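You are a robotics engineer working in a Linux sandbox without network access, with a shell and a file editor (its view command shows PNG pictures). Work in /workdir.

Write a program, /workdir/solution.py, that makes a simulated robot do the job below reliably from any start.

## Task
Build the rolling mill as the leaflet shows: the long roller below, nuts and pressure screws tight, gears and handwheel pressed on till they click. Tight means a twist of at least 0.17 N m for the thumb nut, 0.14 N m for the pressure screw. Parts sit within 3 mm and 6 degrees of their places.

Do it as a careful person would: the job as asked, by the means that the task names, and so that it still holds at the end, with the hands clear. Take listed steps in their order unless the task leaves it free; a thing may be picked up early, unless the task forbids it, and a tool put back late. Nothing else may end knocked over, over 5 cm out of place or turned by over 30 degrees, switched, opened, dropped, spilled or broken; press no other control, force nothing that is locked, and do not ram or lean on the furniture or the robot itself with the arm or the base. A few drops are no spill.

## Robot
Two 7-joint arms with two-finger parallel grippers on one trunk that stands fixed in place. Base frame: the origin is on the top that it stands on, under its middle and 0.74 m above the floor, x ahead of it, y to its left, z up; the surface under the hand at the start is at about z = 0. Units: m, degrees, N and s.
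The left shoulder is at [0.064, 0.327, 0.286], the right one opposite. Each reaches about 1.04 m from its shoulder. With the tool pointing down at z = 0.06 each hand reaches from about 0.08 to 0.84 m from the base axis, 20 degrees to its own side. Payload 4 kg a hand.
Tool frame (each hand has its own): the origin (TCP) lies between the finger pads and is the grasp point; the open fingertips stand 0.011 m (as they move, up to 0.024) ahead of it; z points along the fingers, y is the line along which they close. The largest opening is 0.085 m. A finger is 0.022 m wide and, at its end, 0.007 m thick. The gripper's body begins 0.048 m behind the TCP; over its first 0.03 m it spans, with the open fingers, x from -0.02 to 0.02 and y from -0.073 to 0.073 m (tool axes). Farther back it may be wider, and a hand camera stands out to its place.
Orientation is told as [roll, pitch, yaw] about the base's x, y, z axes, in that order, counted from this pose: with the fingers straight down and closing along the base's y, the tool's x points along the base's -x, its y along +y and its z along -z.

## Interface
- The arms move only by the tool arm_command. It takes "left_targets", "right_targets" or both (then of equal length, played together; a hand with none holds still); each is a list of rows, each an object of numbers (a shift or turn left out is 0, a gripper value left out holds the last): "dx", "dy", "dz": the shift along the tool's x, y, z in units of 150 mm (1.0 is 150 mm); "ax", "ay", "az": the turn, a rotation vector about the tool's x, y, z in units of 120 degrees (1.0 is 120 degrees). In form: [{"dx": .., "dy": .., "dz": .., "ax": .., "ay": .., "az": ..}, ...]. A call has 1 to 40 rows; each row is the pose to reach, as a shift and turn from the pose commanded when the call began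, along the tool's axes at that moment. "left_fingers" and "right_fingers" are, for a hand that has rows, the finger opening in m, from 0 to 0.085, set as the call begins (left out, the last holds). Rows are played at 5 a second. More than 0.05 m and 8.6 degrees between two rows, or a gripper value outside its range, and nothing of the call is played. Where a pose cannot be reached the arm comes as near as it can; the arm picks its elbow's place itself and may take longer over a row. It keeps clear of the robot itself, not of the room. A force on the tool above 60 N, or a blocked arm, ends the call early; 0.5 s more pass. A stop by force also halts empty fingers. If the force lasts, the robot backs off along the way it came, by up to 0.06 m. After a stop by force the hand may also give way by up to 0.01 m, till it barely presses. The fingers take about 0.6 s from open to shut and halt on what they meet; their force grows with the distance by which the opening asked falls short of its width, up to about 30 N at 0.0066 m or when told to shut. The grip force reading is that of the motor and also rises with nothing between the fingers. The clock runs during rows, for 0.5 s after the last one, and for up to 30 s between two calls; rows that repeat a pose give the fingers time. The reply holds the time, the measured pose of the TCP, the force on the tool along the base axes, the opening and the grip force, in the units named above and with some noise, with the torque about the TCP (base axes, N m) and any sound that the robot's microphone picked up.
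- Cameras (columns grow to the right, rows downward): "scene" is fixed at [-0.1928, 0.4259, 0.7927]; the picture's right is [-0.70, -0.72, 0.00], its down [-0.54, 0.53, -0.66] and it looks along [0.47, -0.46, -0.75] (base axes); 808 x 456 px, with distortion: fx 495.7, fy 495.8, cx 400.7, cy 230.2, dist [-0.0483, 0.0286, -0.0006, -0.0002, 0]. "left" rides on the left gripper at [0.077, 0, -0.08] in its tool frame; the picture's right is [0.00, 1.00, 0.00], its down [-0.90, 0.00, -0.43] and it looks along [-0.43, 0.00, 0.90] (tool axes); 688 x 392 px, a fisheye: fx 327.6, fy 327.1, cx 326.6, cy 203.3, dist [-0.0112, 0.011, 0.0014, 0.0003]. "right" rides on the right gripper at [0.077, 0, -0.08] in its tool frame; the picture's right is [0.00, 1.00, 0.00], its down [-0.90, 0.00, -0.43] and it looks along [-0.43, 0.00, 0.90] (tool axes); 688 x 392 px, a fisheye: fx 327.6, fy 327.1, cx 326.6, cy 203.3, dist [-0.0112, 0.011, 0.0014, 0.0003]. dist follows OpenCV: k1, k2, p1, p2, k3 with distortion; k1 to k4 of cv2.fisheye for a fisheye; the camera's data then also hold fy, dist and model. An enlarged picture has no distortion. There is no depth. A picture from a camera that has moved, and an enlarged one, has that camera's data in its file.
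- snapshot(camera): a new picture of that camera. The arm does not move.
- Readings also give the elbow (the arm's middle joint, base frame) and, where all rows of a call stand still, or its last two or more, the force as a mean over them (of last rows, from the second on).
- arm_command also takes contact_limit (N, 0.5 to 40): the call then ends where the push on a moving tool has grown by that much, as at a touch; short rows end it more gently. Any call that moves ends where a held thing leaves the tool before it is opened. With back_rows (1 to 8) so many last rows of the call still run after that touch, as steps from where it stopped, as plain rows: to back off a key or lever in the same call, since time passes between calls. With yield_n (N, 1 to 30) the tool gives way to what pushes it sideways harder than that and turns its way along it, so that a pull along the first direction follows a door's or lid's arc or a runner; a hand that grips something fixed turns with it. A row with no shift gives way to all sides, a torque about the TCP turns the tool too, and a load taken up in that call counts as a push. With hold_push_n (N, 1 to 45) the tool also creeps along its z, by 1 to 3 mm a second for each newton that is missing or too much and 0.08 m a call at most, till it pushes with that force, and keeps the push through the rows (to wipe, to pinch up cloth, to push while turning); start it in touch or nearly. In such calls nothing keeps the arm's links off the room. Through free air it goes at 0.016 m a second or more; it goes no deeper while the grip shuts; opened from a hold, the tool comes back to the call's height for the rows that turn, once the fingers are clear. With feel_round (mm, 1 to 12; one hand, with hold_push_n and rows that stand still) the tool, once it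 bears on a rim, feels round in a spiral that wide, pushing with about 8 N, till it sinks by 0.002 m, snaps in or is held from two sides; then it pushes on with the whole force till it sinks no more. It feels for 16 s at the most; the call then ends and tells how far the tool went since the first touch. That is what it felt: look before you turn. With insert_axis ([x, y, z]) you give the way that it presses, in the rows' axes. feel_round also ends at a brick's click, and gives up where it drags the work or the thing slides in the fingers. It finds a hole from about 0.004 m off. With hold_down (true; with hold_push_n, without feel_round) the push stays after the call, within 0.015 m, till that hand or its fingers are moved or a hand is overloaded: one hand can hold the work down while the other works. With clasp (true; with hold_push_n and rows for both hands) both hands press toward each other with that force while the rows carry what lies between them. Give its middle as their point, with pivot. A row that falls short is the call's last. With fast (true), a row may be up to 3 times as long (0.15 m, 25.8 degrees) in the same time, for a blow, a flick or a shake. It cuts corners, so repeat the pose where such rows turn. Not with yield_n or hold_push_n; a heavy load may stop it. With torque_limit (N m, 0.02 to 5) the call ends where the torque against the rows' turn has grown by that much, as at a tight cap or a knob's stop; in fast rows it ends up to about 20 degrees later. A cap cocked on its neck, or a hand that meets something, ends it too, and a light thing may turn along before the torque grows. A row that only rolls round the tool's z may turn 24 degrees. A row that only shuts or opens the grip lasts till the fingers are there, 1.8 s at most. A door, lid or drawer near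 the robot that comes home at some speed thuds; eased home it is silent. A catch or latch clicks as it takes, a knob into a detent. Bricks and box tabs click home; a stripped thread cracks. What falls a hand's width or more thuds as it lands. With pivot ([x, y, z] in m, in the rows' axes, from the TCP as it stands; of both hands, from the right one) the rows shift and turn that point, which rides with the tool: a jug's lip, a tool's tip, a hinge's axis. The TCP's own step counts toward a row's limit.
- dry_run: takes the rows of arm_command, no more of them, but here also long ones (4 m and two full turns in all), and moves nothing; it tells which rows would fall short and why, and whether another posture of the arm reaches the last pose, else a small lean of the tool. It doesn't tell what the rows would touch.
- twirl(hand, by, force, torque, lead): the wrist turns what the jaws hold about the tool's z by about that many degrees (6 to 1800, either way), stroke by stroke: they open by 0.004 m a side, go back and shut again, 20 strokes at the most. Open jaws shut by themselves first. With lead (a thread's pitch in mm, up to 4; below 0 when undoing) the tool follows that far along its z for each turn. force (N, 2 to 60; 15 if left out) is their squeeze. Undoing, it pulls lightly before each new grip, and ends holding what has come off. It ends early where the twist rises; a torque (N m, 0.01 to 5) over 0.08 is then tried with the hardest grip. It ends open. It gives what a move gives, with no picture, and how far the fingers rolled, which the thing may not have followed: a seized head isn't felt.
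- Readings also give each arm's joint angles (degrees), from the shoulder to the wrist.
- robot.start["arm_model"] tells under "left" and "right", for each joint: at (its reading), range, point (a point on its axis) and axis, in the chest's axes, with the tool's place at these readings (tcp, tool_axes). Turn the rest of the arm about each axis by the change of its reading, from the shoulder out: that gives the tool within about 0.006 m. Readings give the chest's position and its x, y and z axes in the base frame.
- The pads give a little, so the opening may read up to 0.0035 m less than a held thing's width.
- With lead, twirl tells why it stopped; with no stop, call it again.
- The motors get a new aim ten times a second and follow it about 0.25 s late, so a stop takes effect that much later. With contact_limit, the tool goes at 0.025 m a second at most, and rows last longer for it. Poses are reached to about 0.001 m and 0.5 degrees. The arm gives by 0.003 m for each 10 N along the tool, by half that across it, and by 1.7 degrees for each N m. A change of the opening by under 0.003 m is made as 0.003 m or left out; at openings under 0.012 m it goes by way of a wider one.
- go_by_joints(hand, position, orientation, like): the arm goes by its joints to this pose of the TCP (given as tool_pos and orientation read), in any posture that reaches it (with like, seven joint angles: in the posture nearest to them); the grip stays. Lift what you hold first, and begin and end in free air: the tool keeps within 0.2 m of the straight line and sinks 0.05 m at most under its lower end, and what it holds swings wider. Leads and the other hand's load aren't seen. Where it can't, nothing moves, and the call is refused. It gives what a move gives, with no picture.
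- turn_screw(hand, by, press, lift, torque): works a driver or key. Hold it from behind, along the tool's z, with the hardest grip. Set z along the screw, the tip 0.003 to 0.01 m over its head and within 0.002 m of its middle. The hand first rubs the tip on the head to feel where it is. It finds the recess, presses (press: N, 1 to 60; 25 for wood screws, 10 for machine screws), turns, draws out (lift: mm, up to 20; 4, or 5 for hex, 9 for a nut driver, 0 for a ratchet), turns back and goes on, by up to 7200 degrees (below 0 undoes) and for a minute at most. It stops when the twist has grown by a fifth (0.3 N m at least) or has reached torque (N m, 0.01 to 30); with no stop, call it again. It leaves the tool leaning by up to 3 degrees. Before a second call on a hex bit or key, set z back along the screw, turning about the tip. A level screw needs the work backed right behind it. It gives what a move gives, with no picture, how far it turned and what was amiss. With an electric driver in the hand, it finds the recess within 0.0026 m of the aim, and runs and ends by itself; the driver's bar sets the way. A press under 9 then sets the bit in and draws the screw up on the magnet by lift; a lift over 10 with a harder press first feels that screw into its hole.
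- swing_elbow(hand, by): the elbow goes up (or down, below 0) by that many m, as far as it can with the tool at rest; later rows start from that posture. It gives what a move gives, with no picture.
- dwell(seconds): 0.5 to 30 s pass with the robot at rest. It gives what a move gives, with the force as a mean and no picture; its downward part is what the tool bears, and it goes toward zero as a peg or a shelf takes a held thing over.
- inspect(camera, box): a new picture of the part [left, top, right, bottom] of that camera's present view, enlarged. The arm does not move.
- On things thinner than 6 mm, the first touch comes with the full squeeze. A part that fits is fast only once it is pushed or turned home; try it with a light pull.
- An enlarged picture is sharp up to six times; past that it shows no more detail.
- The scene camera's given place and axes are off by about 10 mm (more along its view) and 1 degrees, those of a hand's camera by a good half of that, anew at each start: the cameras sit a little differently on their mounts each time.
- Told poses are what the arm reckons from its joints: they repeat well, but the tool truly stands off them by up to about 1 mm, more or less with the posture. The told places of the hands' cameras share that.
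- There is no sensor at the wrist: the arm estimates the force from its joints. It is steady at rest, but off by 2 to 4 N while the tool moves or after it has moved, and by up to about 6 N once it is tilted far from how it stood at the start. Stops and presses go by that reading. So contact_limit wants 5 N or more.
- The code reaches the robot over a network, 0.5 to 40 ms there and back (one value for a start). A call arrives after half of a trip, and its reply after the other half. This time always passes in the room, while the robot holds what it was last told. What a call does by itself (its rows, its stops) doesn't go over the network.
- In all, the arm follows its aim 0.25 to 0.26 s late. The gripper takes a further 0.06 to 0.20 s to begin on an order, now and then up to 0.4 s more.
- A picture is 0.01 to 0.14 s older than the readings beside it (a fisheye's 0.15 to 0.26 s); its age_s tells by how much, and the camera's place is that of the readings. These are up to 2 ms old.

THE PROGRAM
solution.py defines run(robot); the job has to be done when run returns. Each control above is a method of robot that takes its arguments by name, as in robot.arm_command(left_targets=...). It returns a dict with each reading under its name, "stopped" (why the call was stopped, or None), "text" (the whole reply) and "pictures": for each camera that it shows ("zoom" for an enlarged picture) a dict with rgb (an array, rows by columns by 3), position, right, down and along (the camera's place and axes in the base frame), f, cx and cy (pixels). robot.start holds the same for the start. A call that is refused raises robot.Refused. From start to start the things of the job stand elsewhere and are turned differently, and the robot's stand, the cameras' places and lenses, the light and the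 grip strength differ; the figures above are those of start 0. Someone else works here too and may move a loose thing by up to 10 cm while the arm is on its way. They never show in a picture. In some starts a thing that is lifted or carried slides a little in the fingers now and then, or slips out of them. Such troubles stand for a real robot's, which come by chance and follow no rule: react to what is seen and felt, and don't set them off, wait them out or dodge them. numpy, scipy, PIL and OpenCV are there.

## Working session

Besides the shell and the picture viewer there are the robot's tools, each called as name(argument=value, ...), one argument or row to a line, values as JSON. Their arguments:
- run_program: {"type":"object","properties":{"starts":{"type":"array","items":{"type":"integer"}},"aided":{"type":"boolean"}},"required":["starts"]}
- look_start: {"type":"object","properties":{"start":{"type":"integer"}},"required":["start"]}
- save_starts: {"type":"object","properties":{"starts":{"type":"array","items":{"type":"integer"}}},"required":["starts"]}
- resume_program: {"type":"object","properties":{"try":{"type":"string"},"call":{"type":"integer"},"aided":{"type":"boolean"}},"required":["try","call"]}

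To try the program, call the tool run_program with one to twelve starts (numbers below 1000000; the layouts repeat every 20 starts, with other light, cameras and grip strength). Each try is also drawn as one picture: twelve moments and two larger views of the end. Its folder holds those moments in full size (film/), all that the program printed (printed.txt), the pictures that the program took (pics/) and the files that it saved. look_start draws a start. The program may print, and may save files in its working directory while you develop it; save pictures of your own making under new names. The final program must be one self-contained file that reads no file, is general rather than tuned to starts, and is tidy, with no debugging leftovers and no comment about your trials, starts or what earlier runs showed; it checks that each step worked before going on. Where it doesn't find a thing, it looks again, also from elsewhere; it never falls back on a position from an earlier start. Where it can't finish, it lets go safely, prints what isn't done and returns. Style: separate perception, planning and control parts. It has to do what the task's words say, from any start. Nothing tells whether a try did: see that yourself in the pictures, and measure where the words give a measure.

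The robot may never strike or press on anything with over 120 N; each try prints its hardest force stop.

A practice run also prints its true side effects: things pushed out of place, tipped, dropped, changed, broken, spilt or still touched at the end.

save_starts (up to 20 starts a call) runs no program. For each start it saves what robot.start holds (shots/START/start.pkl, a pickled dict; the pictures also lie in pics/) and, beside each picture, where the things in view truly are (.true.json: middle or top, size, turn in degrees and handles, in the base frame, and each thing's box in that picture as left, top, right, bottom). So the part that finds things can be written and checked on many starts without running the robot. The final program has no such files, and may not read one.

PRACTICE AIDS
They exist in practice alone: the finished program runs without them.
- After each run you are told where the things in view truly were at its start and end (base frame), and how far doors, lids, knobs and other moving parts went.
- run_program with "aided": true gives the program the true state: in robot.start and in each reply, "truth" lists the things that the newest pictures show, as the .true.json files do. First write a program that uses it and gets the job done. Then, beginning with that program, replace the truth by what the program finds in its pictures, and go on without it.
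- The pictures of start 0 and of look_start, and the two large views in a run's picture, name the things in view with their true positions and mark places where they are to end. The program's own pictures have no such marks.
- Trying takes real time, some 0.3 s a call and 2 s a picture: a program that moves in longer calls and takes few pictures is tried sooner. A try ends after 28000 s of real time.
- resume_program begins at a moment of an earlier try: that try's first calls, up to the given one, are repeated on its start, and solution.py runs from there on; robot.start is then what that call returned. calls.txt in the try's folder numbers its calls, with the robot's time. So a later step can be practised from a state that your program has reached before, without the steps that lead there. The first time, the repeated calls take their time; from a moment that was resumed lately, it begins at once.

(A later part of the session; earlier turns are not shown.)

```bash
cd /workdir; cat dev/lg.sh; dev/lg.sh 033_start54 200 | head -150
```

```text
#!/bin/bash
# lg.sh RUN : the log without routine moves
grep -v '\(go_by_joints\|[LR] travel\|[LR] look_at\).*o[0-9.]* *$' /workdir/runs/$1/log.txt | grep -v 'mill shift' | sed "s/{'contact_limit': 6.0}//; s/<run//; s/array//g; s/bearing //; s/  */ /g; s/'[a-z]*_fingers': //; s/STOP stopped in row \([0-9]*\).*\(heard.*\)/STOP\1 \2/; s/STOP stopped in row \([0-9]*\)[^:]*: \(.\{22\}\).*/STOP\1 \2/" | cut -c1-${2:-170}
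bench [270.34 109.15 0. ][0. 0. 0.] 0.6274509803921569
calibrated 8 8 [274.96 101.56 -0.12][-0. 0. -0.1]
calibrated 2 7 [271.21 102.81 0.06][0. 0. 0.1]
calibrated 14 14 [274.4 102.25 0.23][ 0. 0. -0.]
followed long roller 4 ('0.56', ([-0.42, -0.05, -0.13]), ([-0. , -0. , -0.1]))
followed short roller 4 ('0.65', ([ 0.61, 0.18, -1.12]), ([ 0. , -0. , -0.1]))
followed top bridge 4 ('0.77', ([ 0.15, 0.11, -1.09]), ([ 0. , -0. , 0.1]))
followed brass gear 4 ('0.73', ([-0.64, 0.38, -0.67]), ([-1.57, -0. , -0.21]))
followed black gear 4 ('0.68', ([ 0.31, 0.37, -0.92]), ([1.05, 0. , 0.56]))
followed handwheel 4 ('0.60', ([ 0.15, -0.17, 0.01]), ([0.21, 0. , 0.14]))
found 32s 16 views; of {'short block': 4, 'tall bearing block': 2, 'thumb nut': 2, 'pressure screw': 2} [('short b', [38.0, 309.0, 20.0], 1, 0.84), ('tall be', [-107.0, 149.0, 27.0], 1, 0.77), ('short
CHECKPOINT 0 call 121 cpu 67 07:59:11
PLAN lower block 5s -> lower bearing block c8.0 w22 lean 14/15 drop 10 from [ 38. 309. 19.] grip [ 0. 0. 24.04]
 #125 277s R set_opening<open_for<look_closely {0.0303} at [ 40.39 244.97 107.98] F[ 0. -1. 0.] o30.4 
followed short block 2 ('0.93', ([ 0.79, -0.14, -0.3 ]), ([0., 0., 0.]))
 #129 283s R ease<pick_up at [ 40.18 302.66 63.64] F[1. 0. 1.] o30.4 
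 #130 285s R ease<pick_up at [ 40.89 302.44 41.85] F[ 1. -0. 0.] o30.4 
 #131 287s R set_opening<grip<pick_up {0.0138} at [ 40.19 302.74 42.05] F[0. 1. 1.] o22.8 
 #132 289s R ease<back_out<pick_up {'contact_limit': 13.0} at [ 40.48 302.58 96.54] F[-0. 0. -0.] o22.8 
in hand short block share 0.89 change [ 0.01 0.3 -0.34] [ 0.04 0.72 -0.12]
 #138 302s R ease<put at [ -5.42 -42.2 144.15] F[-0. 0. -0.] o22.8 
in hand short block share 0.87 change [ 0.01 -0.23 -0.42] [-0.01 -0.01 -0.15]
 #141 308s R ease<feed<put at [ -5.21 -41.93 115.16] F[-1. -1. 1.] o22.8 
 #142 314s R ease<feed<put at [ -5.31 -42.16 85.57] F[-0. 0. 0.] o22.8 
 #143 315s R set_opening<open_for<release {0.0303} at [ -5.31 -42.16 85.57] F[-0. 0. 1.] o30.4 
 #144 320s R ease<back_out<withdraw {'contact_limit': 13.0} at [ -5.83 -42.17 181.64] F[-1. -1. 2.] o30.4 
followed short block 2 ('0.82', ([ 0.35, -0.75, 0.92]), ([-0. , 0. , -0.41]))
CHECKPOINT 1 call 149 cpu 76 08:00:00
PLAN lower block 2s -> lower bearing block c9.0 w22 lean 15/15 drop 10 from [-176. 131. 7.] grip [-0. 0. 24.04]
 #153 334s R set_opening<open_for<look_closely {0.0303} at [-135.39 94.55 101.58] F[ 0. -0. -0.] o30.4 
followed short block 2 ('0.89', ([0.59, 0.42, 0.68]), ([-0. , -0. , -0.63]))
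 #157 348s R ease<pick_up at [-174.72 125.89 53. ] F[-1. -0. 1.] o30.4 
 #158 351s R ease<pick_up at [-174.3 124.98 30.5 ] F[-1. -0. 1.] o30.4 
 #159 353s R set_opening<grip<pick_up {0.0138} at [-174.6 125.28 30.9 ] F[-1. 0. 2.] o22.8 
 #160 356s R ease<back_out<pick_up {'contact_limit': 13.0} at [-174.84 125.82 85.69] F[-1. -1. -1.] o22.8 
 #161 358s R go_by_joints<travel<put at [-111.29 92.7 133.73] F[ 1. -1. 2.] o13.6 STOP stopped (right hand): the held thing left the tool; the commanded pose is now the measured one 
PRINT Trouble: the part has slipped from the fingers.
followed tall block 2 ('0.87', ([-0.27, -0.04, -0.08]), ([ 0. , -0. , 0.39]))
followed pressure screw 2 ('0.74', ([-0.36, 0.52, 0.15]), ([ 0.03, 0.02, -0.13]))
found 2s 2 views; of {'short block': 1} [('short b', [-125.0, 85.0, 19.0], 1, 0.88)]
PLAN lower block 7s -> free place c5.7 w33 lean 0/0 drop 1 from [-125. 85. 19.] grip [-0. 0. 18.22]
 #171 391s R set_opening<open_for<look_closely {0.0411} at [-108.83 30.46 112.07] F[-1. -0. 1.] o41.6 
followed short block 2 ('0.89', ([ 0.82, -0.2 , 1.26]), ([ 0. , -0. , 0.02]))
 #175 400s R ease<pick_up at [-124.2 85.13 59.91] F[-1. -0. 0.] o41.2 
 #176 403s R ease<pick_up at [-124.19 85.02 38.22] F[-0. -1. 0.] o41.2 
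 #177 404s R set_opening<grip<pick_up {0.0246} at [-124.29 84.92 38.12] F[-1. -1. 1.] o34.0 
 #178 407s R ease<back_out<pick_up {'contact_limit': 13.0} at [-123.71 85.36 94.01] F[-1. 1. -1.] o34.0 
in hand short block share 0.97 change [-0.02 -0.66 1.58] [-0.02 0.43 0.01]
 #184 419s R ease<put at [ 80.67 100.25 39.32] F[0. 0. 0.] o34.0 
 #185 421s R set_opening<open_for<release {0.0411} at [ 80.77 100.25 39.32] F[0. 0. 1.] o41.2 
 #186 423s R ease<back_out<withdraw {'contact_limit': 13.0} at [ 80.76 100.28 88.52] F[-0. -1. 0.] o41.2 
followed short block 2 ('0.95', ([0.62, 0.69, 0.72]), ([ 0. , 0. , -0.23]))
PLAN lower block 1s -> lower bearing block c4.0 w22 lean 0/0 drop 5 from [ 81. 101. 19.] grip [-0. 0. 21.54]
 #198 448s R set_opening<open_for<look_closely {0.0303} at [ 45.38 72.47 118.34] F[-0. -1. 1.] o30.4 
followed short block 2 ('0.85', ([-0.28, -0.03, 0.82]), ([-0. , 0. , 0.01]))
 #203 460s R ease<pick_up at [80.16 99.96 62.42] F[-1. -1. 1.] o30.4 
 #204 463s R ease<pick_up at [ 80.07 100.25 41.02] F[-1. -0. 1.] o30.4 
 #205 464s R set_opening<grip<pick_up {0.0138} at [ 79.97 100.35 41.12] F[-1. -0. 1.] o22.8 
 #206 467s R ease<back_out<pick_up {'contact_limit': 13.0} at [ 80.36 100.79 97.12] F[-2. -1. 0.] o22.8 
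in hand short block share 0.91 change [-0.03 0.19 0.87] [ 0.02 0.25 -0.14]
 #211 473s R ease<put at [ -0.44 42.07 143.34] F[-1. 0. -0.] o22.8 
in hand short block share 0.91 change [-0.05 -0.04 -0.23] [ 0.03 0.07 -0.06]
 #214 479s R ease<feed<put at [ -0.53 41.85 114.25] F[-1. -0. 0.] o22.8 
 #215 485s R ease<feed<put at [-0.42 42.42 84.55] F[-1. 1. -1.] o22.8 
 #216 486s R ease<feed<put at [-0.32 42.22 79.35] F[-1. 1. -0.] o22.8 
 #217 488s R set_opening<open_for<release {0.0303} at [-0.32 42.12 79.35] F[-1. 0. 1.] o30.4 
 #218 492s R ease<back_out<withdraw {'contact_limit': 13.0} at [ -0.44 41.4 180.64] F[-0. 0. 1.] o30.4 
followed short block 2 ('0.91', ([-0.24, 0.63, 0.19]), ([0. , 0. , 0.24]))
CHECKPOINT 2 call 225 cpu 100 08:01:53
PLAN long roller 0s -> long roller c2.9 w30 lean 0/0 drop 0.5 from [ 55. 220. 27.] grip [ 0. 0. 11.55]
 #230 507s R set_opening<open_for<look_closely {0.0375} at [ 54.84 149.15 110.54] F[-0. -0. 1.] o37.2 
followed long roller 2 ('0.57', ([ 0.76, 0.55, -1.3 ]), ([ 0. , -0. , 0.02]))
 #234 514s R ease<pick_up at [ 55.07 220.16 58.65] F[-0. -0. 0.] o37.2 
 #235 517s R ease<pick_up at [ 55.47 220.55 37.15] F[-1. -1. 1.] o37.2 
 #236 518s R set_opening<grip<pick_up {0.021} at [ 55.77 220.65 37.15] F[-1. -0. 1.] o29.6 
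 #237 521s R ease<back_out<pick_up {'contact_limit': 13.0} at [ 55.37 220.88 92.05] F[-0. -0. -4.] o29.6 
in hand long roller share 0.72 change [ 0.03 -0.42 -0.37] [ 0. -1.1 -0.14]
 #241 531s R ease<put at [ 0.19 0.03 89.88] F[-1. -0. -2.] o29.6 
in hand long roller share 0.71 change [-0.01 0.34 -1.16] [0. 2.16 0.02]
 #244 536s R ease<feed<put at [ 0.09 1.01 70.48] F[ 0. -1. -3.] o29.6 
 #245 537s R set_opening<open_for<release {0.0375} at [ 0.49 1.11 69.68] F[ 0. -1. 0.] o38.0 
 #246 542s R ease<back_out<withdraw {'contact_limit': 13.0} at [ 0.96 0.4 176.36] F[-1. -1. 0.] o38.0 j7 24.9 
followed long roller 2 ('0.68', ([0.17, 0.06, 0.93]), ([-0. , 0. , 0.04]))
CHECKPOINT 3 call 251 cpu 104 08:02:19
PLAN middle block 2s -> middle bearing block c2.4 w22 lean 0/0 drop 0.5 from [ 2. -95. 27.] grip [ 0. 0. 26.54]
 #255 558s R set_opening<open_for<look_closely {0.0303} at [ 28.81 -156.33 113.8 ] F[-0. -0. 1.] o30.0 
followed tall block 2 ('0.86', ([ 0.38, 0.41, -0.08]), ([ 0. , 0. , -0.58]))
 #259 568s R ease<pick_up at [ 2.12 -93.88 75.24] F[-0. -0. 1.] o30.0 
 #260 570s R ease<pick_up at [ 1.93 -94.1 52.94] F[-0. -0. 1.] o30.0 
 #261 572s R set_opening<grip<pick_up {0.0138} at [ 2.42 -94.3 54.34] F[-1. -3. 3.] o22.8 
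 #262 575s R ease<back_out<pick_up {'contact_limit': 13.0} at [ 2.51 -93.45 109.53] F[-0. -1. -1.] o22.8 
in hand tall block share 0.93 change [0.05 0.16 0.77] [0.02 0.04 0.06]
 #268 586s R ease<put at [ -0.42 -42.42 156.89] F[-1. -0. -1.] o22.8 
in hand tall block share 0.93 change [ 0.04 -0.21 -0.39] [ 0.09 -0.11 0.02]
 #271 592s R ease<feed<put at [ 0.69 -42.44 128.1 ] F[ 3. -1. 1.] o22.8 
 #272 597s R ease<feed<put at [ 0.9 -42.26 102.7 ] F[ 0. -0. -0.] o22.8 
 #273 598s R set_opening<open_for<release {0.0303} at [ -0. -41.86 102.9 ] F[-1. -0. 0.] o30.4 
 #274 603s R ease<back_out<withdraw {'contact_limit': 13.0} at [ 0.37 -41.89 194.78] F[-1. -0. 0.] o30.4 
followed tall block 2 ('0.80', ([-0.21, -0.25, 0.33]), ([ 0. , -0. , 0.28]))
CHECKPOINT 4 call 279 cpu 109 08:02:59
PLAN middle block 1s -> middle bearing block c3.1 w22 lean 0/0 drop 0.5 from [-107. 149. 27.] grip [ 0. 0. 26.54]
 #285 622s R set_opening<open_for<look_closely {0.0303} at [-129.49 101.36 123.8 ] F[-0. 0. 1.] o30.4 
followed tall block 2 ('0.86', ([ 0.5 , -0.1 , 0.44]), ([-0. , 0. , -0.07]))
 #291 632s R ease<pick_up at [-106.92 148.66 75.97] F[-0. -0. 1.] o30.4 
 #292 635s R ease<pick_up at [-107.22 148.75 53.57] F[ 0. -1. 1.] o30.4 
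 #293 637s R set_opening<grip<pick_up {0.0138} at [-107.12 149.05 53.97] F[1. 0. 2.] o22.8 
 #294 640s R ease<back_out<pick_up {'contact_limit': 13.0} at [-106.64 148.79 109.07] F[-1. -0. -1.] o22.8 
in hand tall block share 0.93 change [ 0.03 -0.03 1.2 ] [0.13 0.28 0.04]
 #300 655s R ease<put at [ 0.26 41.88 156.74] F[-1. -1. -0.] o22.8 
in hand tall block share 0.93 change [ 0.03 0.01 -0.08] [ 0.1 -0.07 0.06]
 #303 662s R ease<feed<put at [ 0.27 41.76 127.05] F[ 2. 2. -1.] o22.8 
 #304 666s R ease<feed<put at [ 0.58 42.04 102.05] F[ 0. 0. -0.] o22.8 
 #305 668s R set_opening<open_for<release {0.0303} at [ 0.58 42.04 102.05] F[-0. -0. 1.] o30.4 
 #306 672s R ease<back_out<withdraw {'contact_limit': 13.0} at [ -0.14 41.61 194.44] F[-0. -0. 0.] o30.4 
followed tall block 2 ('0.82', ([-0.5 , 0.42, 0.77]), ([0. , 0. , 0.43]))
CHECKPOINT 5 call 311 cpu 114 08:03:45
PLAN short roller 0s -> short roller c1.5 w30 lean 0/0 drop 0.5 from [ 76. -200. 27.] grip [ 0. 0. 15.55]
 #316 684s R set_opening<open_for<look_closely {0.0375} at [ 75.54 -270.58 110.94] F[-0. -0. 1.] o37.6 
followed short roller 2 ('0.60', ([-0.02, -0.46, -0.37]), ([ 0. , -0. , 0.2]))
 #320 692s R ease<pick_up at [ 75.53 -200.31 64.09] F[-1. 0. 0.] o37.6 
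 #321 694s R ease<pick_up at [ 75.34 -200.73 41.99] F[-1. -1. -0.] o37.6 
 #322 696s R set_opening<grip<pick_up {0.021} at [ 75.53 -200.63 42.29] F[-1. -1. -0.] o29.6 
 #323 699s R ease<back_out<pick_up {'contact_limit': 13.0} at [ 75.73 -200.19 96.98] F[-0. 1. -4.] o29.6 
in hand short roller share 0.72 change [ 0.02 -0.32 0.33] [0. 0.45 0.04]
 #329 707s R ease<put at [ 0.28 0.86 125.67] F[-1. 0. -3.] o29.6 
in hand short roller share 0.71 change [ 0.02 -0.17 0.57] [ 0.01 -2.03 -0.27]
 #332 712s R ease<feed<put at [ 0.29 -0.26 106.48] F[-0. 0. -3.] o29.6 
 #333 714s R set_opening<open_for<release {0.0375} at [ 0.39 -0.16 106.68] F[-0. 0. 1.] o38.0 
 #334 717s R ease<back_out<withdraw {'contact_limit': 13.0} at [ 0.07 -0.1 183.87] F[ 0. -0. 1.] o38.0 j7 26.0 
followed short roller 2 ('0.66', ([-0.07, 0.87, 0.18]), ([0. , 0. , 0.13]))
CHECKPOINT 6 call 339 cpu 117 08:04:13
PLAN upper block 1s -> upper bearing block c8.1 w22 lean 14/14 drop 9.5 from [-34. 270. 19.] grip [ 0. 0. 24.04]
 #346 749s L set_opening<open_for<look_closely {0.0303} at [ 12.66 287.77 116.71] F[0. 0. 2.] o30.8 
followed short block 2 ('0.88', ([-0.28, -0.01, 0.43]), ([ 0. , 0. , -0.06]))
 #350 761s L ease<pick_up at [-27.61 270.14 64.56] F[ 1. -1. 1.] o30.8 
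 #351 763s L ease<pick_up at [-27.29 270.22 43.06] F[1. 0. 2.] o30.8 
 #352 765s L set_opening<grip<pick_up {0.0138} at [-27.09 270.11 43.06] F[-0. 0. 1.] o22.8 
 #353 768s L ease<back_out<pick_up {'contact_limit': 13.0} at [-27.44 270.47 97.86] F[ 1. -0. -1.] o22.8 
in hand short block share 0.89 change [0.16 0.18 0.65] [ 0.02 0.37 -0.21]
 #359 776s L ease<put at [ 7. -41.8 145.11] F[ 1. -1. 0.] o22.8 
in hand short block share 0.89 change [-0.05 0.11 -0.12] [-0.01 -0.16 -0.05]
 #362 779s L ease<feed<put at [ 6.7 -41.51 138.81] F[ 2. -1. 0.] o22.8 STOP10 the force on the tool 
 #363 781s L ease<feed<put at [ 6.3 -41.81 130.11] F[ 0. 2. -0.] o22.8 
 #364 783s L set_opening<open_for<release {0.0303} at [ 6.3 -41.81 130.11] F[0. 2. 0.] o30.0 
 #365 786s L ease<back_out<withdraw {'contact_limit': 13.0} at [ 6.79 -42.09 182.4 ] F[ 1. -0. 0.] o30.0 
followed short block 2 ('0.91', ([-0.25, -0.14, 1.36]), ([-0. , 0. , 0.29]))
CHECKPOINT 7 call 370 cpu 122 08:04:48
PLAN upper block 8s -> free place c6.9 w22 lean 29/29 drop 1 from [-96. 270. 19.] grip [ 0. 0. 24.04]
 #374 823s L set_opening<open_for<look_closely {0.0303} at [-54.44 332.07 99.51] F[1. 2. 0.] o30.0 
followed short block 2 ('0.96', ([ 0.06, -0.32, 0.59]), ([-0. , -0. , 0.01]))
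```

View /workdir/runs/033_start54/film.png

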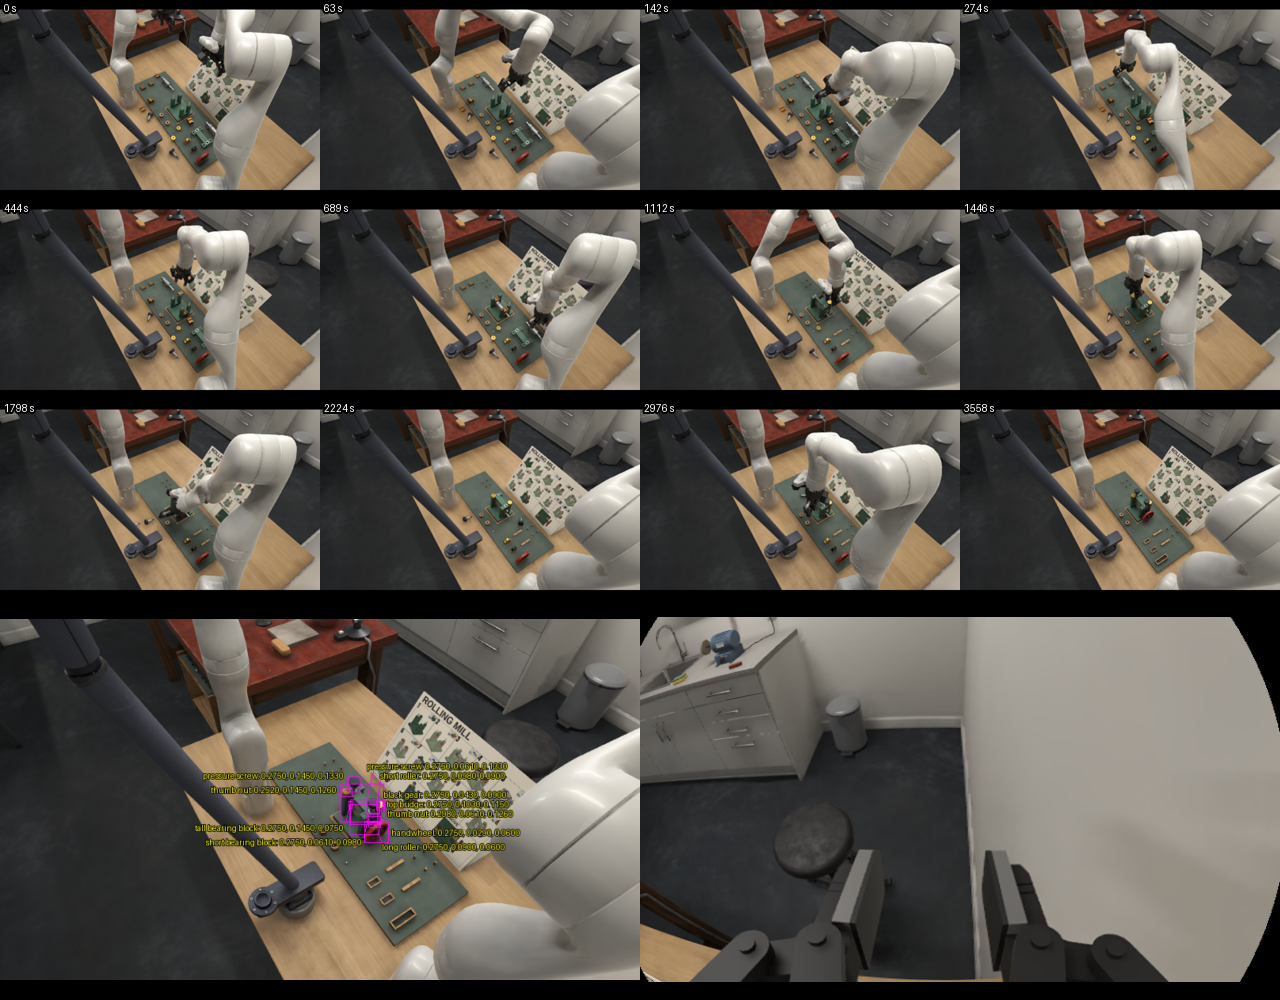

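```bash
cd /workdir; dev/lg.sh 033_start54 330 | grep -n 'PLAN\|PRINT\|found\|CHECKPOINT\|followed\|REFUS\|refus' | sed -n '/CHECKPOINT 11/,$p' | cut -c1-330
```

```text
239:CHECKPOINT 11 call 520 cpu 159 08:11:13
240:PLAN pressure screw 18s -> free place c4.7 w30 lean 15/21 drop 1 from [-173. -197. 10.] grip [21.5 0. 19.55]
242:followed pressure screw 2 ('0.63', ([ 0.17, -0.2 , 0.82]), ([-0.01, 0.04, -0.14]))
251:followed pressure screw 1 ('0.69', ([-0.51, -0.95, 0.08]), ([0.51, 0.01, 1.9 ]))
252:PLAN pressure screw 34s -> free place c7.3 w14 lean 0/0 drop 1 from [-174. 58. 10.] grip [-4.83 0. 19.04]
254:followed pressure screw 2 ('0.70', ([ 0.53, -0.05, -0.56]), ([-0.08, -0.06, 0.36]))
263:followed pressure screw 1 ('0.65', ([ 0.12, 2.1 , -0.44]), ([-0.75, 0.02, -2.78]))
264:PLAN pressure screw 40s -> free place c1.0 w30 lean 15/14 drop 1 from [-180. 42. 10.] grip [21.5 0. 19.55]
266:followed pressure screw 2 ('0.69', ([ 0.55, -0.07, 0.99]), ([-0.12, 0.01, -0.43]))
275:followed pressure screw 1 ('0.66', ([-1.65, -0.16, -0.54]), ([0.18, 0. , 0.68]))
276:PLAN pressure screw 39s -> free place c1.0 w30 lean 15/15 drop 1 from [-182. 40. 10.] grip [-21.5 0. 16.55]
278:followed pressure screw 2 ('0.68', ([ 0.64, 0.15, -1.09]), ([-0.1 , -0. , -0.39]))
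287:followed pressure screw 2 ('0.74', ([-1.76, -0.48, -0.48]), ([-0.08, 0. , -0.29]))
288:PLAN pressure screw 40s -> free place c2.0 w30 lean 21/15 drop 1 from [-182. 40. 10.] grip [21.5 0. 19.55]
290:followed pressure screw 2 ('0.69', ([0.48, 0.02, 1.06]), ([ 0. , -0. , 0.01]))
299:followed pressure screw 2 ('0.65', ([-2.69, 2.13, 0.31]), ([-0.76, -0.71, -3.89]))
300:followed pressure screw 5 ('0.69', ([-2.62, 2.27, 0.36]), ([-0.8 , -0.74, -4.06]))
301:followed brass gear 4 ('0.71', ([-0.38, 0.32, -1.2 ]), ([1.4 , 0.01, 0.7 ]))
302:followed black gear 4 ('0.72', ([-0.34, 0.25, -1.71]), ([-0.41, 0. , -0.29]))
303:followed handwheel 4 ('0.59', ([-0.06, 0.13, -0.2 ]), ([-0.19, -0. , -0.09]))
304:found 4s 16 views; of {'pressure screw': 2} [('pressur', [-260.0, 59.0, 11.0], 74, 0.76), ('pressur', [-183.0, 42.0, 10.0], 75, 0.73)]
305:PLAN pressure screw 30s -> free place c2.6 w30 lean 30/30 drop 1 from [-260. 59. 10.] grip [-20.77 0. 13.99]
307:followed pressure screw 2 ('0.65', ([-0.35, 0.14, -1.43]), ([-0.13, -0. , -0.49]))
316:followed pressure screw 2 ('0.67', ([-1.52, -1.64, -1.2 ]), ([ 0.66, -0.62, 3.4 ]))
317:followed pressure screw 5 ('0.65', ([-1.39, -2. , -0.33]), ([ 0.77, -0.72, 3.93]))
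318:PLAN pressure screw 16s -> free place c1.5 w30 lean 14/15 drop 1 from [-183. 42. 10.] grip [-21.5 0. 19.55]
320:followed pressure screw 2 ('0.75', ([-0.14, 0.14, -0.59]), ([0.03, 0.03, 0.16]))
325:PRINT Trouble: the part has slipped from the fingers.
328:found 2s 3 views; of {'pressure screw': 1} [('pressur', [-187.0, 39.0, 11.0], 74, 0.74)]
329:PLAN pressure screw 15s -> free place c1.4 w30 lean 14/15 drop 1 from [-187. 39. 10.] grip [-21.5 0. 19.55]
331:followed pressure screw 2 ('0.76', ([ 0.28, 0.08, -0.46]), ([-0.07, -0.06, -0.35]))
340:followed pressure screw 2 ('0.75', ([ 0.47, 0.09, -0.32]), ([0.17, 0. , 0.63]))
341:PLAN pressure screw 12s -> free place c0.2 w30 lean 0/0 drop 1 from [ 59. -122. 22.] grip [20.77 0. 22.12]
343:followed pressure screw 2 ('0.66', ([ 0.07, -0.23, 0.42]), ([-0.11, 0.09, -0.52]))
352:followed pressure screw 2 ('0.69', ([ 0.15, -0.27, -0.19]), ([0.05, 0.05, 0.27]))
353:PLAN pressure screw 10s -> cup c3.6 w30 lean 29/45 drop 1 from [ 60. -120. 22.] grip [15.2 0. 31.76]
355:followed pressure screw 2 ('0.60', ([ 0.02, -0.05, 0.55]), ([-0.04, -0.04, -0.21]))
366:followed pressure screw 2 ('0.69', ([-0.7 , -0.11, 0.63]), ([-0.2 , 0.53, 0. ]))
367:followed brass gear 4 ('0.82', ([ 0.29, 0.06, -1.15]), ([ 0.62, 0. , -0.26]))
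368:followed black gear 4 ('0.70', ([-0.12, 0.09, -1.6 ]), ([ 0.9 , 0.01, -0.44]))
369:followed handwheel 4 ('0.61', ([-0.13, -0.07, -0.02]), ([-0.24, -0. , -0.06]))
370:found 4s 16 views; of {'pressure screw': 2} [('pressur', [-180.0, 60.0, 10.0], 75, 0.8), ('pressur', [-109.0, -33.0, 40.0], 1, 0.75)]
371:PLAN pressure screw 0s -> pressure screw c0.0 w30 lean 0/0 drop 0 from [-109. -33. 40.] grip [-0. 0. 38.05]
373:followed pressure screw 2 ('0.74', ([0.83, 0.11, 1.73]), ([-0.12, -0.56, 0.01]))
391:followed pressure screw 2 ('0.76', ([ 0.03, -0.65, 0.2 ]), ([ 0.04, -0.2 , 0. ]))
392:CHECKPOINT 12 call 917 cpu 479 08:23:25
393:PLAN pressure screw 22s -> free place c1.2 w30 lean 14/15 drop 1 from [-180. 60. 10.] grip [-21.5 0. 16.55]
395:followed pressure screw 2 ('0.69', ([ 0.26, 0.2 , -0.87]), ([-0.07, -0. , -0.25]))
404:followed pressure screw 2 ('0.74', ([-1.55, -0.32, -0.66]), ([0.05, 0. , 0.2 ]))
405:PLAN pressure screw 23s -> free place c1.2 w30 lean 14/15 drop 1 from [-182. 60. 10.] grip [21.5 0. 16.55]
407:followed pressure screw 2 ('0.67', ([ 0.5 , -0.27, 1.03]), ([0.04, 0. , 0.13]))
416:followed pressure screw 1 ('0.67', ([-0.85, -0.1 , -0.32]), ([0.1 , 0. , 0.37]))
417:PLAN pressure screw 31s -> free place c2.7 w30 lean 30/30 drop 1 from [-181. 60. 10.] grip [-20.77 0. 10.99]
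419:followed pressure screw 2 ('0.66', ([ 0.21, -0.22, -2.18]), ([-0.07, -0. , -0.27]))
428:followed pressure screw 2 ('0.70', ([ 0.08, -0.22, -1.37]), ([0.05, 0. , 0.17]))
429:PLAN pressure screw 31s -> free place c3.6 w30 lean 21/21 drop 1 from [-180. 60. 10.] grip [21.5 0. 19.55]
431:followed pressure screw 2 ('0.68', ([ 0.52, -0.08, 0.55]), ([-0.02, -0. , -0.08]))
440:followed pressure screw 2 ('0.67', ([-0.28, -0.32, 0.16]), ([0.03, 0. , 0.11]))
441:PLAN pressure screw 32s -> free place c3.2 w30 lean 21/15 drop 1 from [-180. 60. 10.] grip [-21.5 0. 19.55]
443:followed pressure screw 2 ('0.72', ([ 0.13, 0.42, -0.24]), ([0.14, 0. , 0.51]))
452:followed pressure screw 2 ('0.67', ([ 1.2 , 1.9 , -0.41]), ([-0.62, 0.58, 3.18]))
453:followed brass gear 4 ('0.82', ([-0.03, 0.2 , -0.53]), ([ 0.16, 0. , -0.18]))
454:followed black gear 4 ('0.70', ([ 0.05, -0.09, -1.58]), ([ 0.13, 0. , -0.13]))
455:followed handwheel 4 ('0.61', ([-0.03, 0.03, -0.12]), ([0.1 , 0. , 0.14]))
456:found 3s 16 views; of {'pressure screw': 1} [('pressur', [-19.0, 143.0, 22.0], 75, 0.67)]
457:PLAN pressure screw 9s -> cup c6.4 w30 lean 20/60 drop 1 from [-19. 143. 22.] grip [18.62 0. 30.3 ]
459:followed pressure screw 2 ('0.64', ([ 0.14, -0.1 , -2.12]), ([-0.03, 0.03, 0.16]))
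470:followed pressure screw 2 ('0.74', ([-0.6 , -0.53, 0.38]), ([-0.23, 0.14, 0. ]))
471:PLAN pressure screw 0s -> pressure screw c0.3 w30 lean 0/0 drop 0 from [-108. 27. 40.] grip [-0. 0. 38.05]
473:followed pressure screw 2 ('0.81', ([0.27, 0.11, 1.49]), ([-0. , -0.04, 0. ]))
492:followed pressure screw 2 ('0.74', ([-0.09, -0.47, -0.1 ]), ([-1. , 0.59, 0. ]))
493:CHECKPOINT 13 call 1145 cpu 662 08:31:36
494:PLAN brass gear 3s -> brass gear c5.6 w30 lean 14/21 drop 0 from [ -81. -175. 27.] grip [-8.5 0. 20.05]
496:followed brass gear 2 ('0.69', ([ 0.22, -0.43, -0.12]), ([ 0.94, -0. , 0.17]))
515:CHECKPOINT 14 call 1175 cpu 667 08:32:15
516:PLAN black gear 4s -> black gear c4.4 w30 lean 13/14 drop 0 from [ -80. -230. 27.] grip [-8.5 0. 20.05]
518:followed black gear 2 ('0.67', ([-0.39, -0.06, 0.08]), ([-0.61, 0.01, -0.32]))
538:CHECKPOINT 15 call 1206 cpu 673 08:32:51
539:PLAN handwheel 4s -> handwheel c2.3 w75 lean 29/30 drop 0 from [ -80. -292. 50.] grip [-0. 0. 4.55]
541:followed handwheel 2 ('0.58', ([0.12, 0.59, 0.87]), ([ 0.88, 0. , -0.15]))
562:PRINT The rolling mill is built.
```

```bash
cd /workdir; cat dev/spy.py; ls runs/033_start54 | head -80
```

```text
# ---- development harness ----
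import pickle as _pk, time as _tm, base64 as _b64, traceback as _tb, sys as _sys
np.set_printoptions(precision=2, suppress=True, linewidth=200)
_log = None; _n = [0]; _job = [None]
def say(*a):
    global _log
    if _log is None: _log = open('log.txt', 'w')
    builtins.print(*a, file=_log, flush=True)
def _show(p): return f"{p[:3,3]}{rotation_vector(p[:3,:3]).round(1)}"
_KINDS = {st.kind.name: st.kind for st in SEATS}
_call = Link.call
def _spy_call(self, control, **kw):
    try: r = _call(self, control, **kw)
    except Trouble as e: say('REFUSED', e); raise
    _n[0] += 1; job = _job[0]
    side = kw.get('hand') or kw.get('camera') or ('left' if 'left_targets' in kw else 'right')
    h = job.left if side == 'left' else job.right
    if control == 'inspect' or (control == 'arm_command' and len(kw[side + '_targets']) == 1 and len(kw) == 1): return r
    who = []; f = _sys._getframe(1)
    while f and len(who) < 3:
        if f.f_code.co_name not in ('follow', 'move', 'command', '_spy_fill', 'fill', 'carry_out', 'take_route', 'slide', 'wrapped', '<genexpr>', '<listcomp>'): who.append(f.f_code.co_name)
        f = f.f_back
    opts = {k: (round(v, 4) if isinstance(v, float) else v) for k, v in kw.items() if not k.endswith('targets') and k not in ('hand', 'position', 'orientation', 'like', 'insert_axis')}
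    extra = [l for l in r['text'].split('\n') if not l.startswith(('time_s', 'left_', 'right_', 'chest')) and 'joints allow a turn' not in l]
    say(f"  #{_n[0]} {r['time_s']:.0f}s {side[0].upper()} {'<'.join(who)} {opts or ''} at {h.pose[:3,3]} F{h.reading('ft_force').round(0)} o{h.opening:.1f}" + (f" j7 {h.reading('joint angles')[6]}" if control == 'twirl' or 'screw_tight' in who or 'withdraw' in who and h.grip_width in (24.4, 30) else ''), ('STOP ' + str(r['stopped'])) if r['stopped'] else '', ' / '.join(x for x in extra if x.strip() and x != r['stopped'])[:600])
    return r
Link.call = _spy_call
def _draw(view, bodies, others, name):
    im = view.rgb[:, :, ::-1].copy()
    for b in bodies:
        o = Outline(view, b, [x for x in others if x is not b])
        for u in view.project(apply(b.pose, o.points)): cv2.circle(im, tuple(int(a) for a in u * 16), 14, (255, 255, 0), -1, cv2.LINE_AA, 4)
    cv2.imwrite(f'v{_n[0]:04d}_{name}.jpg', im)
def _wrap(name, after):
    inner = globals()[name]
    def wrapped(*a, **k):
        t = _tm.process_time(); r = inner(*a, **k); after(r, _tm.process_time() - t, *a, **k); return r
    globals()[name] = wrapped
def _a(r, t, load, view, others):
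    say('in hand', load.kind.name, 'share %.2f' % r[1], 'change', (r[0].place - load.place), rotation_vector(r[0].pose[:3, :3] @ load.pose[:3, :3].T))
    b = r[0].at(view.tool @ r[0].pose); _draw(view, [b, FRAME], others + [b], 'hand')
_wrap('seen_in_hand', _a)
_wrap('mill_shift', lambda r, t, view, others: say('mill shift', _show(r)))
def _a(r, t, body, views, others):
    say('followed', body.kind.name, len(views), None if r is None else ('%.2f' % agreement(r, views, others), r.place - body.place, rotation_vector(r.pose[:3, :3] @ body.pose[:3, :3].T)))
    if len(views) <= 2:
        for k, v in enumerate(views): _draw(v, [r or body], others, f'follow{k}')
_wrap('followed', _a)
def _a(tr, t, scene, arms, shunned, seat):
    say('PLAN', seat.name, '%.0fs' % t, None if tr is None else '-> %s c%.1f w%d lean %d/%d drop %g from %s grip %s' % (tr.putting.seat.name, tr.cost, tr.taking.grip.width, angle_between(tr.taking.tool[:3, 2], -Z), angle_between(tr.putting.tool[:3, 2], -Z), tr.putting.drop, tr.part.place.round(), inverse(tr.taking.grip.pose)[:3, 3]))
_wrap('next_transfer', _a)
_wrap('find_bench', lambda r, t, v: say('bench', _show(r[0]), r[1]))
_wrap('calibrate', lambda r, t, arm, views: say('calibrated', r, len(views), _show(inverse(arm.base))))
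_wrap('find_parts', lambda r, t, views, missing, known, h: say('found %.0fs' % t, len(views), 'views; of', {k.name: v for k, v in missing.items()}, [(b.kind.name[:7], b.place.round().tolist(), round(angle_between(b.pose[:3, 2], Z)), round(float(agreement(b, views_of(b, views, known), known)), 2)) for b in r]))
def _save(job):
    link = job.left.link
    st = dict(n=_n[0], arms=[(h.arm.base, h.arm.mount, h.arm.offsets) for h in job.hands], hand=job.hand.side, cmd={h.side: h.commanded for h in job.hands}, lens=[({k: (v if k != 'rgb' else v.shape) for k, v in h.lens.items()}, h.camera) for h in job.hands],
              start={k: v for k, v in link.robot.start.items() if k in ('arm_model', 'chest position')},
              loose=[(b.kind.name, b.pose) for b in job.scene.loose], mounted=[(b.kind.name, b.pose) for b in job.scene.mounted])
    _pk.dump(st, open(f'state{len(st["mounted"]):02d}.pkl', 'wb')); say('CHECKPOINT', len(st['mounted']), 'call', _n[0], 'cpu %.0f' % _tm.process_time(), _tm.strftime('%H:%M:%S'))
_fill = fill
def fill(crew, seat):
    if SEATS.index(seat) < len(crew.scene.mounted): return
    _save(crew); return _fill(crew, seat)
_init = Crew.__init__
def _spy_init(self, robot):
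    _job[0] = self
    if not RESUME: return _init(self, robot)
    st = _pk.loads(_b64.b64decode(RESUME)); _n[0] = st['n']
    for k, v in st['start'].items(): robot.start[k] = v
    robot.start['pictures'] = {s: {**l, 'rgb': np.zeros(l['rgb'], np.uint8)} for s, (l, _) in zip(('left', 'right'), st['lens'])}
    _init(self, robot)
    for h, a, (_, cam) in zip(self.hands, st['arms'], st['lens']): h.arm.base, h.arm.mount, h.arm.offsets = a; h.camera = cam; h.commanded = st.get('cmd', {}).get(h.side, h.told_pose)
    self.hand = self.left if st['hand'] == 'left' else self.right
    self.scene.loose = [_KINDS[n].at(p) for n, p in st['loose']]; self.scene.mounted = [_KINDS[n].at(p) for n, p in st['mounted']]
    self.get_ready = lambda: None
Crew.__init__ = _spy_init
import builtins
def print(*a): say('PRINT', *a); builtins.print(*a)
_run = run
def run(robot):
    try: _run(robot)
    except Exception: say(_tb.format_exc())
calls.txt
film
film.png
log.txt
pics
printed.txt
solution.py
state00.pkl
state01.pkl
state02.pkl
state03.pkl
state04.pkl
state05.pkl
state06.pkl
state07.pkl
state08.pkl
state09.pkl
state10.pkl
state11.pkl
state12.pkl
state13.pkl
state14.pkl
state15.pkl
v0128_follow0.jpg
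v0128_follow1.jpg
v0137_hand.jpg
v0140_hand.jpg
v0149_follow0.jpg
v0149_follow1.jpg
v0156_follow0.jpg
v0156_follow1.jpg
v0167_follow0.jpg
v0167_follow1.jpg
v0174_follow0.jpg
v0174_follow1.jpg
v0183_hand.jpg
v0192_follow0.jpg
v0192_follow1.jpg
v0202_follow0.jpg
v0202_follow1.jpg
v0210_hand.jpg
v0213_hand.jpg
v0225_follow0.jpg
v0225_follow1.jpg
v0233_follow0.jpg
v0233_follow1.jpg
v0240_hand.jpg
v0243_hand.jpg
v0251_follow0.jpg
v0251_follow1.jpg
v0258_follow0.jpg
v0258_follow1.jpg
v0267_hand.jpg
v0270_hand.jpg
v0279_follow0.jpg
v0279_follow1.jpg
v0290_follow0.jpg
v0290_follow1.jpg
v0299_hand.jpg
v0302_hand.jpg
v0311_follow0.jpg
v0311_follow1.jpg
v0319_follow0.jpg
v0319_follow1.jpg
v0328_hand.jpg
v0331_hand.jpg
v0339_follow0.jpg
v0339_follow1.jpg
v0349_follow0.jpg
v0349_follow1.jpg
v0358_hand.jpg
v0361_hand.jpg
v0370_follow0.jpg
v0370_follow1.jpg
v0377_follow0.jpg
v0377_follow1.jpg
v0386_hand.jpg
v0391_follow0.jpg
v0395_follow0.jpg
v0404_hand.jpg
```

```bash
cd /workdir; cat dev/st.py dev/t7.py; dev/lg.sh 033_start54 200 | sed -n 393,404p
```

```text
from off import *
STEPS=leaflet_steps()
K={st.kind.name:st.kind for st in SEATS}
def state(path):
    st=pickle.load(open(path,'rb')); A={}
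    for s,a in zip(('left','right'),st['arms']):
        A[s]=Arm(ST,s); A[s].base,A[s].mount,A[s].offsets=a
    sc=Scene(); sc.loose=[K[n].at(p) for n,p in st['loose']]; sc.mounted=[K[n].at(p) for n,p in st['mounted']]
    return sc,A
def why(arm,tool,op,bodies):
    r=[]
    for nm,skin in zip('fkr',gripper_skins(round(op))):
        for b in bodies+arm.surroundings():
            c=clearance(apply(tool,skin),[b],30)
            if c<(14,15,18)['fkr'.index(nm)] or (b.shape is arm.trunk and c<26): r.append((nm,b.kind.name if b.kind else b.place.round().tolist(),round(c,1)))
    return r, round(clearance(arm.links(arm.angles([tool])[0])[1],arm.surroundings(),200)), arm.strain([tool]).round(1), arm.angles([tool]).round()
def explain(arm,seats,kind,bodies,n=6,pick=lambda g:True):
    S=Stances(arm,seats,bodies,0.8); g=S.grips; S.costs[[not pick(x) for x in g]]=np.inf; idx=np.argsort(S.costs.ravel())[:n]
    for i in idx:
        k,o=divmod(i,S.costs.shape[1])
        if not np.isfinite(S.costs[k,o]): break
        seat,pose,drop=S.options[o]; t=seat.out(pose,drop)@g[k].pose; res='ok'
        for d in np.arange(0,seat.clear-drop+7,7):
            bad=[(op,why2(arm,seat.out(t,d),op,bodies)) for op in (g[k].width+FINGER_ROOM,g[k].width) if hand_clearance(arm,seat.out(t,d),op,bodies,3)<0.8]
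            if bad: res=(d,bad[0]); break
        print('  c%.1f'%S.costs[k,o],'z',t[:3,2],'y',t[:3,1],'grip',inverse(g[k].pose)[:3,3],res)
def why2(arm,tool,op,bodies):
    r=[]
    for nm,skin in zip('fkr',gripper_skins(round(op))):
        for b in bodies+arm.surroundings():
            c=clearance(apply(tool,skin),[b],30)
            if c<(.8,1.8,4.8)['fkr'.index(nm)] or (b.shape is arm.trunk and c<12.8): r.append((nm,b.kind.name if b.kind else ('trunk' if b.shape is arm.trunk else b.place.round().tolist()),float(round(c,1))))
    return r
def run_view(run,call,side,opening,pkl='state00.pkl'):
    d=f'/workdir/runs/{run}/'; calls=[int(l.split()[0]) for l in open(d+'calls.txt') if l.split()[-1]=='inspect']
    fs=sorted(glob.glob(d+'pics/*_zoom.json'),key=lambda f:int(f.split('/')[-1].split('_')[0])); f=fs[calls.index(call)]
    pic=json.load(open(f)); pic['rgb']=cv2.imread(f[:-4]+'png')[:,:,::-1].copy()
    st=pickle.load(open(d+pkl,'rb')); cam=st['lens'][side=='right'][1]
    return View(pic,state(d+pkl)[1][side],camera_pose(pic)@inverse(cam),opening)
def inspects(run,a,b): return [int(l.split()[0]) for l in open(f'/workdir/runs/{run}/calls.txt') if l.split()[-1]=='inspect' and a<=int(l.split()[0])<=b]
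from st import *
import os; LOUD=os.environ.get('LOUD')
def plan_all(sc,A):
    cur=A['right']; out=[]
    for step in STEPS:
        for seat in step:
            if any(b.kind is seat.kind and np.linalg.norm(b.place - seat.pose[:3, 3]) < 6 for b in sc.mounted): continue
            for i in range(6):
                t0=time.time(); tr=next_transfer(sc,{a:0 if a is cur else 0.5 for a in A.values()},[],seat)
                if tr is None: out.append(f'NONE {seat.name}'); break
                cur=tr.arm; sc.loose.remove(tr.part); b=tr.part.at(tr.putting.pose)
                out.append('%s%s %s c%.0f w%d l%d/%d d%g %.0fs'%(seat.name[:5],'>%s %s'%(tr.part.kind.name[:5],tr.putting.seat.name[:4]) if tr.putting.seat is not seat else '','L' if cur is A['left'] else 'R',tr.cost,tr.taking.grip.width,angle_between(tr.taking.tool[:3,2],-Z),angle_between(tr.putting.tool[:3,2],-Z),tr.putting.drop,time.time()-t0))
                if LOUD: print(out[-1],flush=True)
                if tr.putting.seat is seat: sc.mounted.append(b); break
                sc.loose.append(b)
    return ' | '.join(out)
for s in sys.argv[1:]:
    if s.endswith('pkl'): sc,A=state(s)
    else:
        V,A=load(f'014_start{s}'); sc=Scene(); sc.add([K[n].at(p) for n,p in pickle.load(open(f'/tmp/loose{s}.pkl','rb'))])
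    print(s,plan_all(sc,A),flush=True)
import resource; print(resource.getrusage(resource.RUSAGE_SELF).ru_maxrss/1e3,'MB')
PLAN pressure screw 22s -> free place c1.2 w30 lean 14/15 drop 1 from [-180. 60. 10.] grip [-21.5 0. 16.55]
 #921 2638s R set_opening<open_for<look_closely {0.0375} at [-119.76 31.73 97.4 ] F[-1. -1. 1.] o37.6 
followed pressure screw 2 ('0.69', ([ 0.26, 0.2 , -0.87]), ([-0.07, -0. , -0.25]))
 #925 2642s R ease<pick_up at [-196.26 59.95 52.46] F[-3. -1. 0.] o37.6 
 #926 2645s R ease<pick_up at [-195.54 59.63 30.76] F[-2. -1. 1.] o37.6 
 #927 2647s R set_opening<grip<pick_up {0.021} at [-195.54 59.73 30.86] F[-2. -1. 1.] o29.2 
 #928 2649s R ease<back_out<pick_up {'contact_limit': 13.0} at [-196.17 59.77 85.95] F[-2. -0. -1.] o29.2 
in hand pressure screw share 0.83 change [ 0.24 -0.24 -0.92] [ 0. -0.14 0.01]
 #932 2655s R ease<put at [-197.54 59.73 31.06] F[-2. -0. -1.] o29.2 
 #933 2656s R set_opening<open_for<release {0.0375} at [-197.24 59.73 32.06] F[-3. -0. 1.] o37.2 
 #934 2659s R ease<back_out<withdraw {'contact_limit': 13.0} at [-197.27 59.67 80.66] F[-2. -0. -0.] o37.2 j7 112.8 
followed pressure screw 2 ('0.74', ([-1.55, -0.32, -0.66]), ([0.05, 0. , 0.2 ]))
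```

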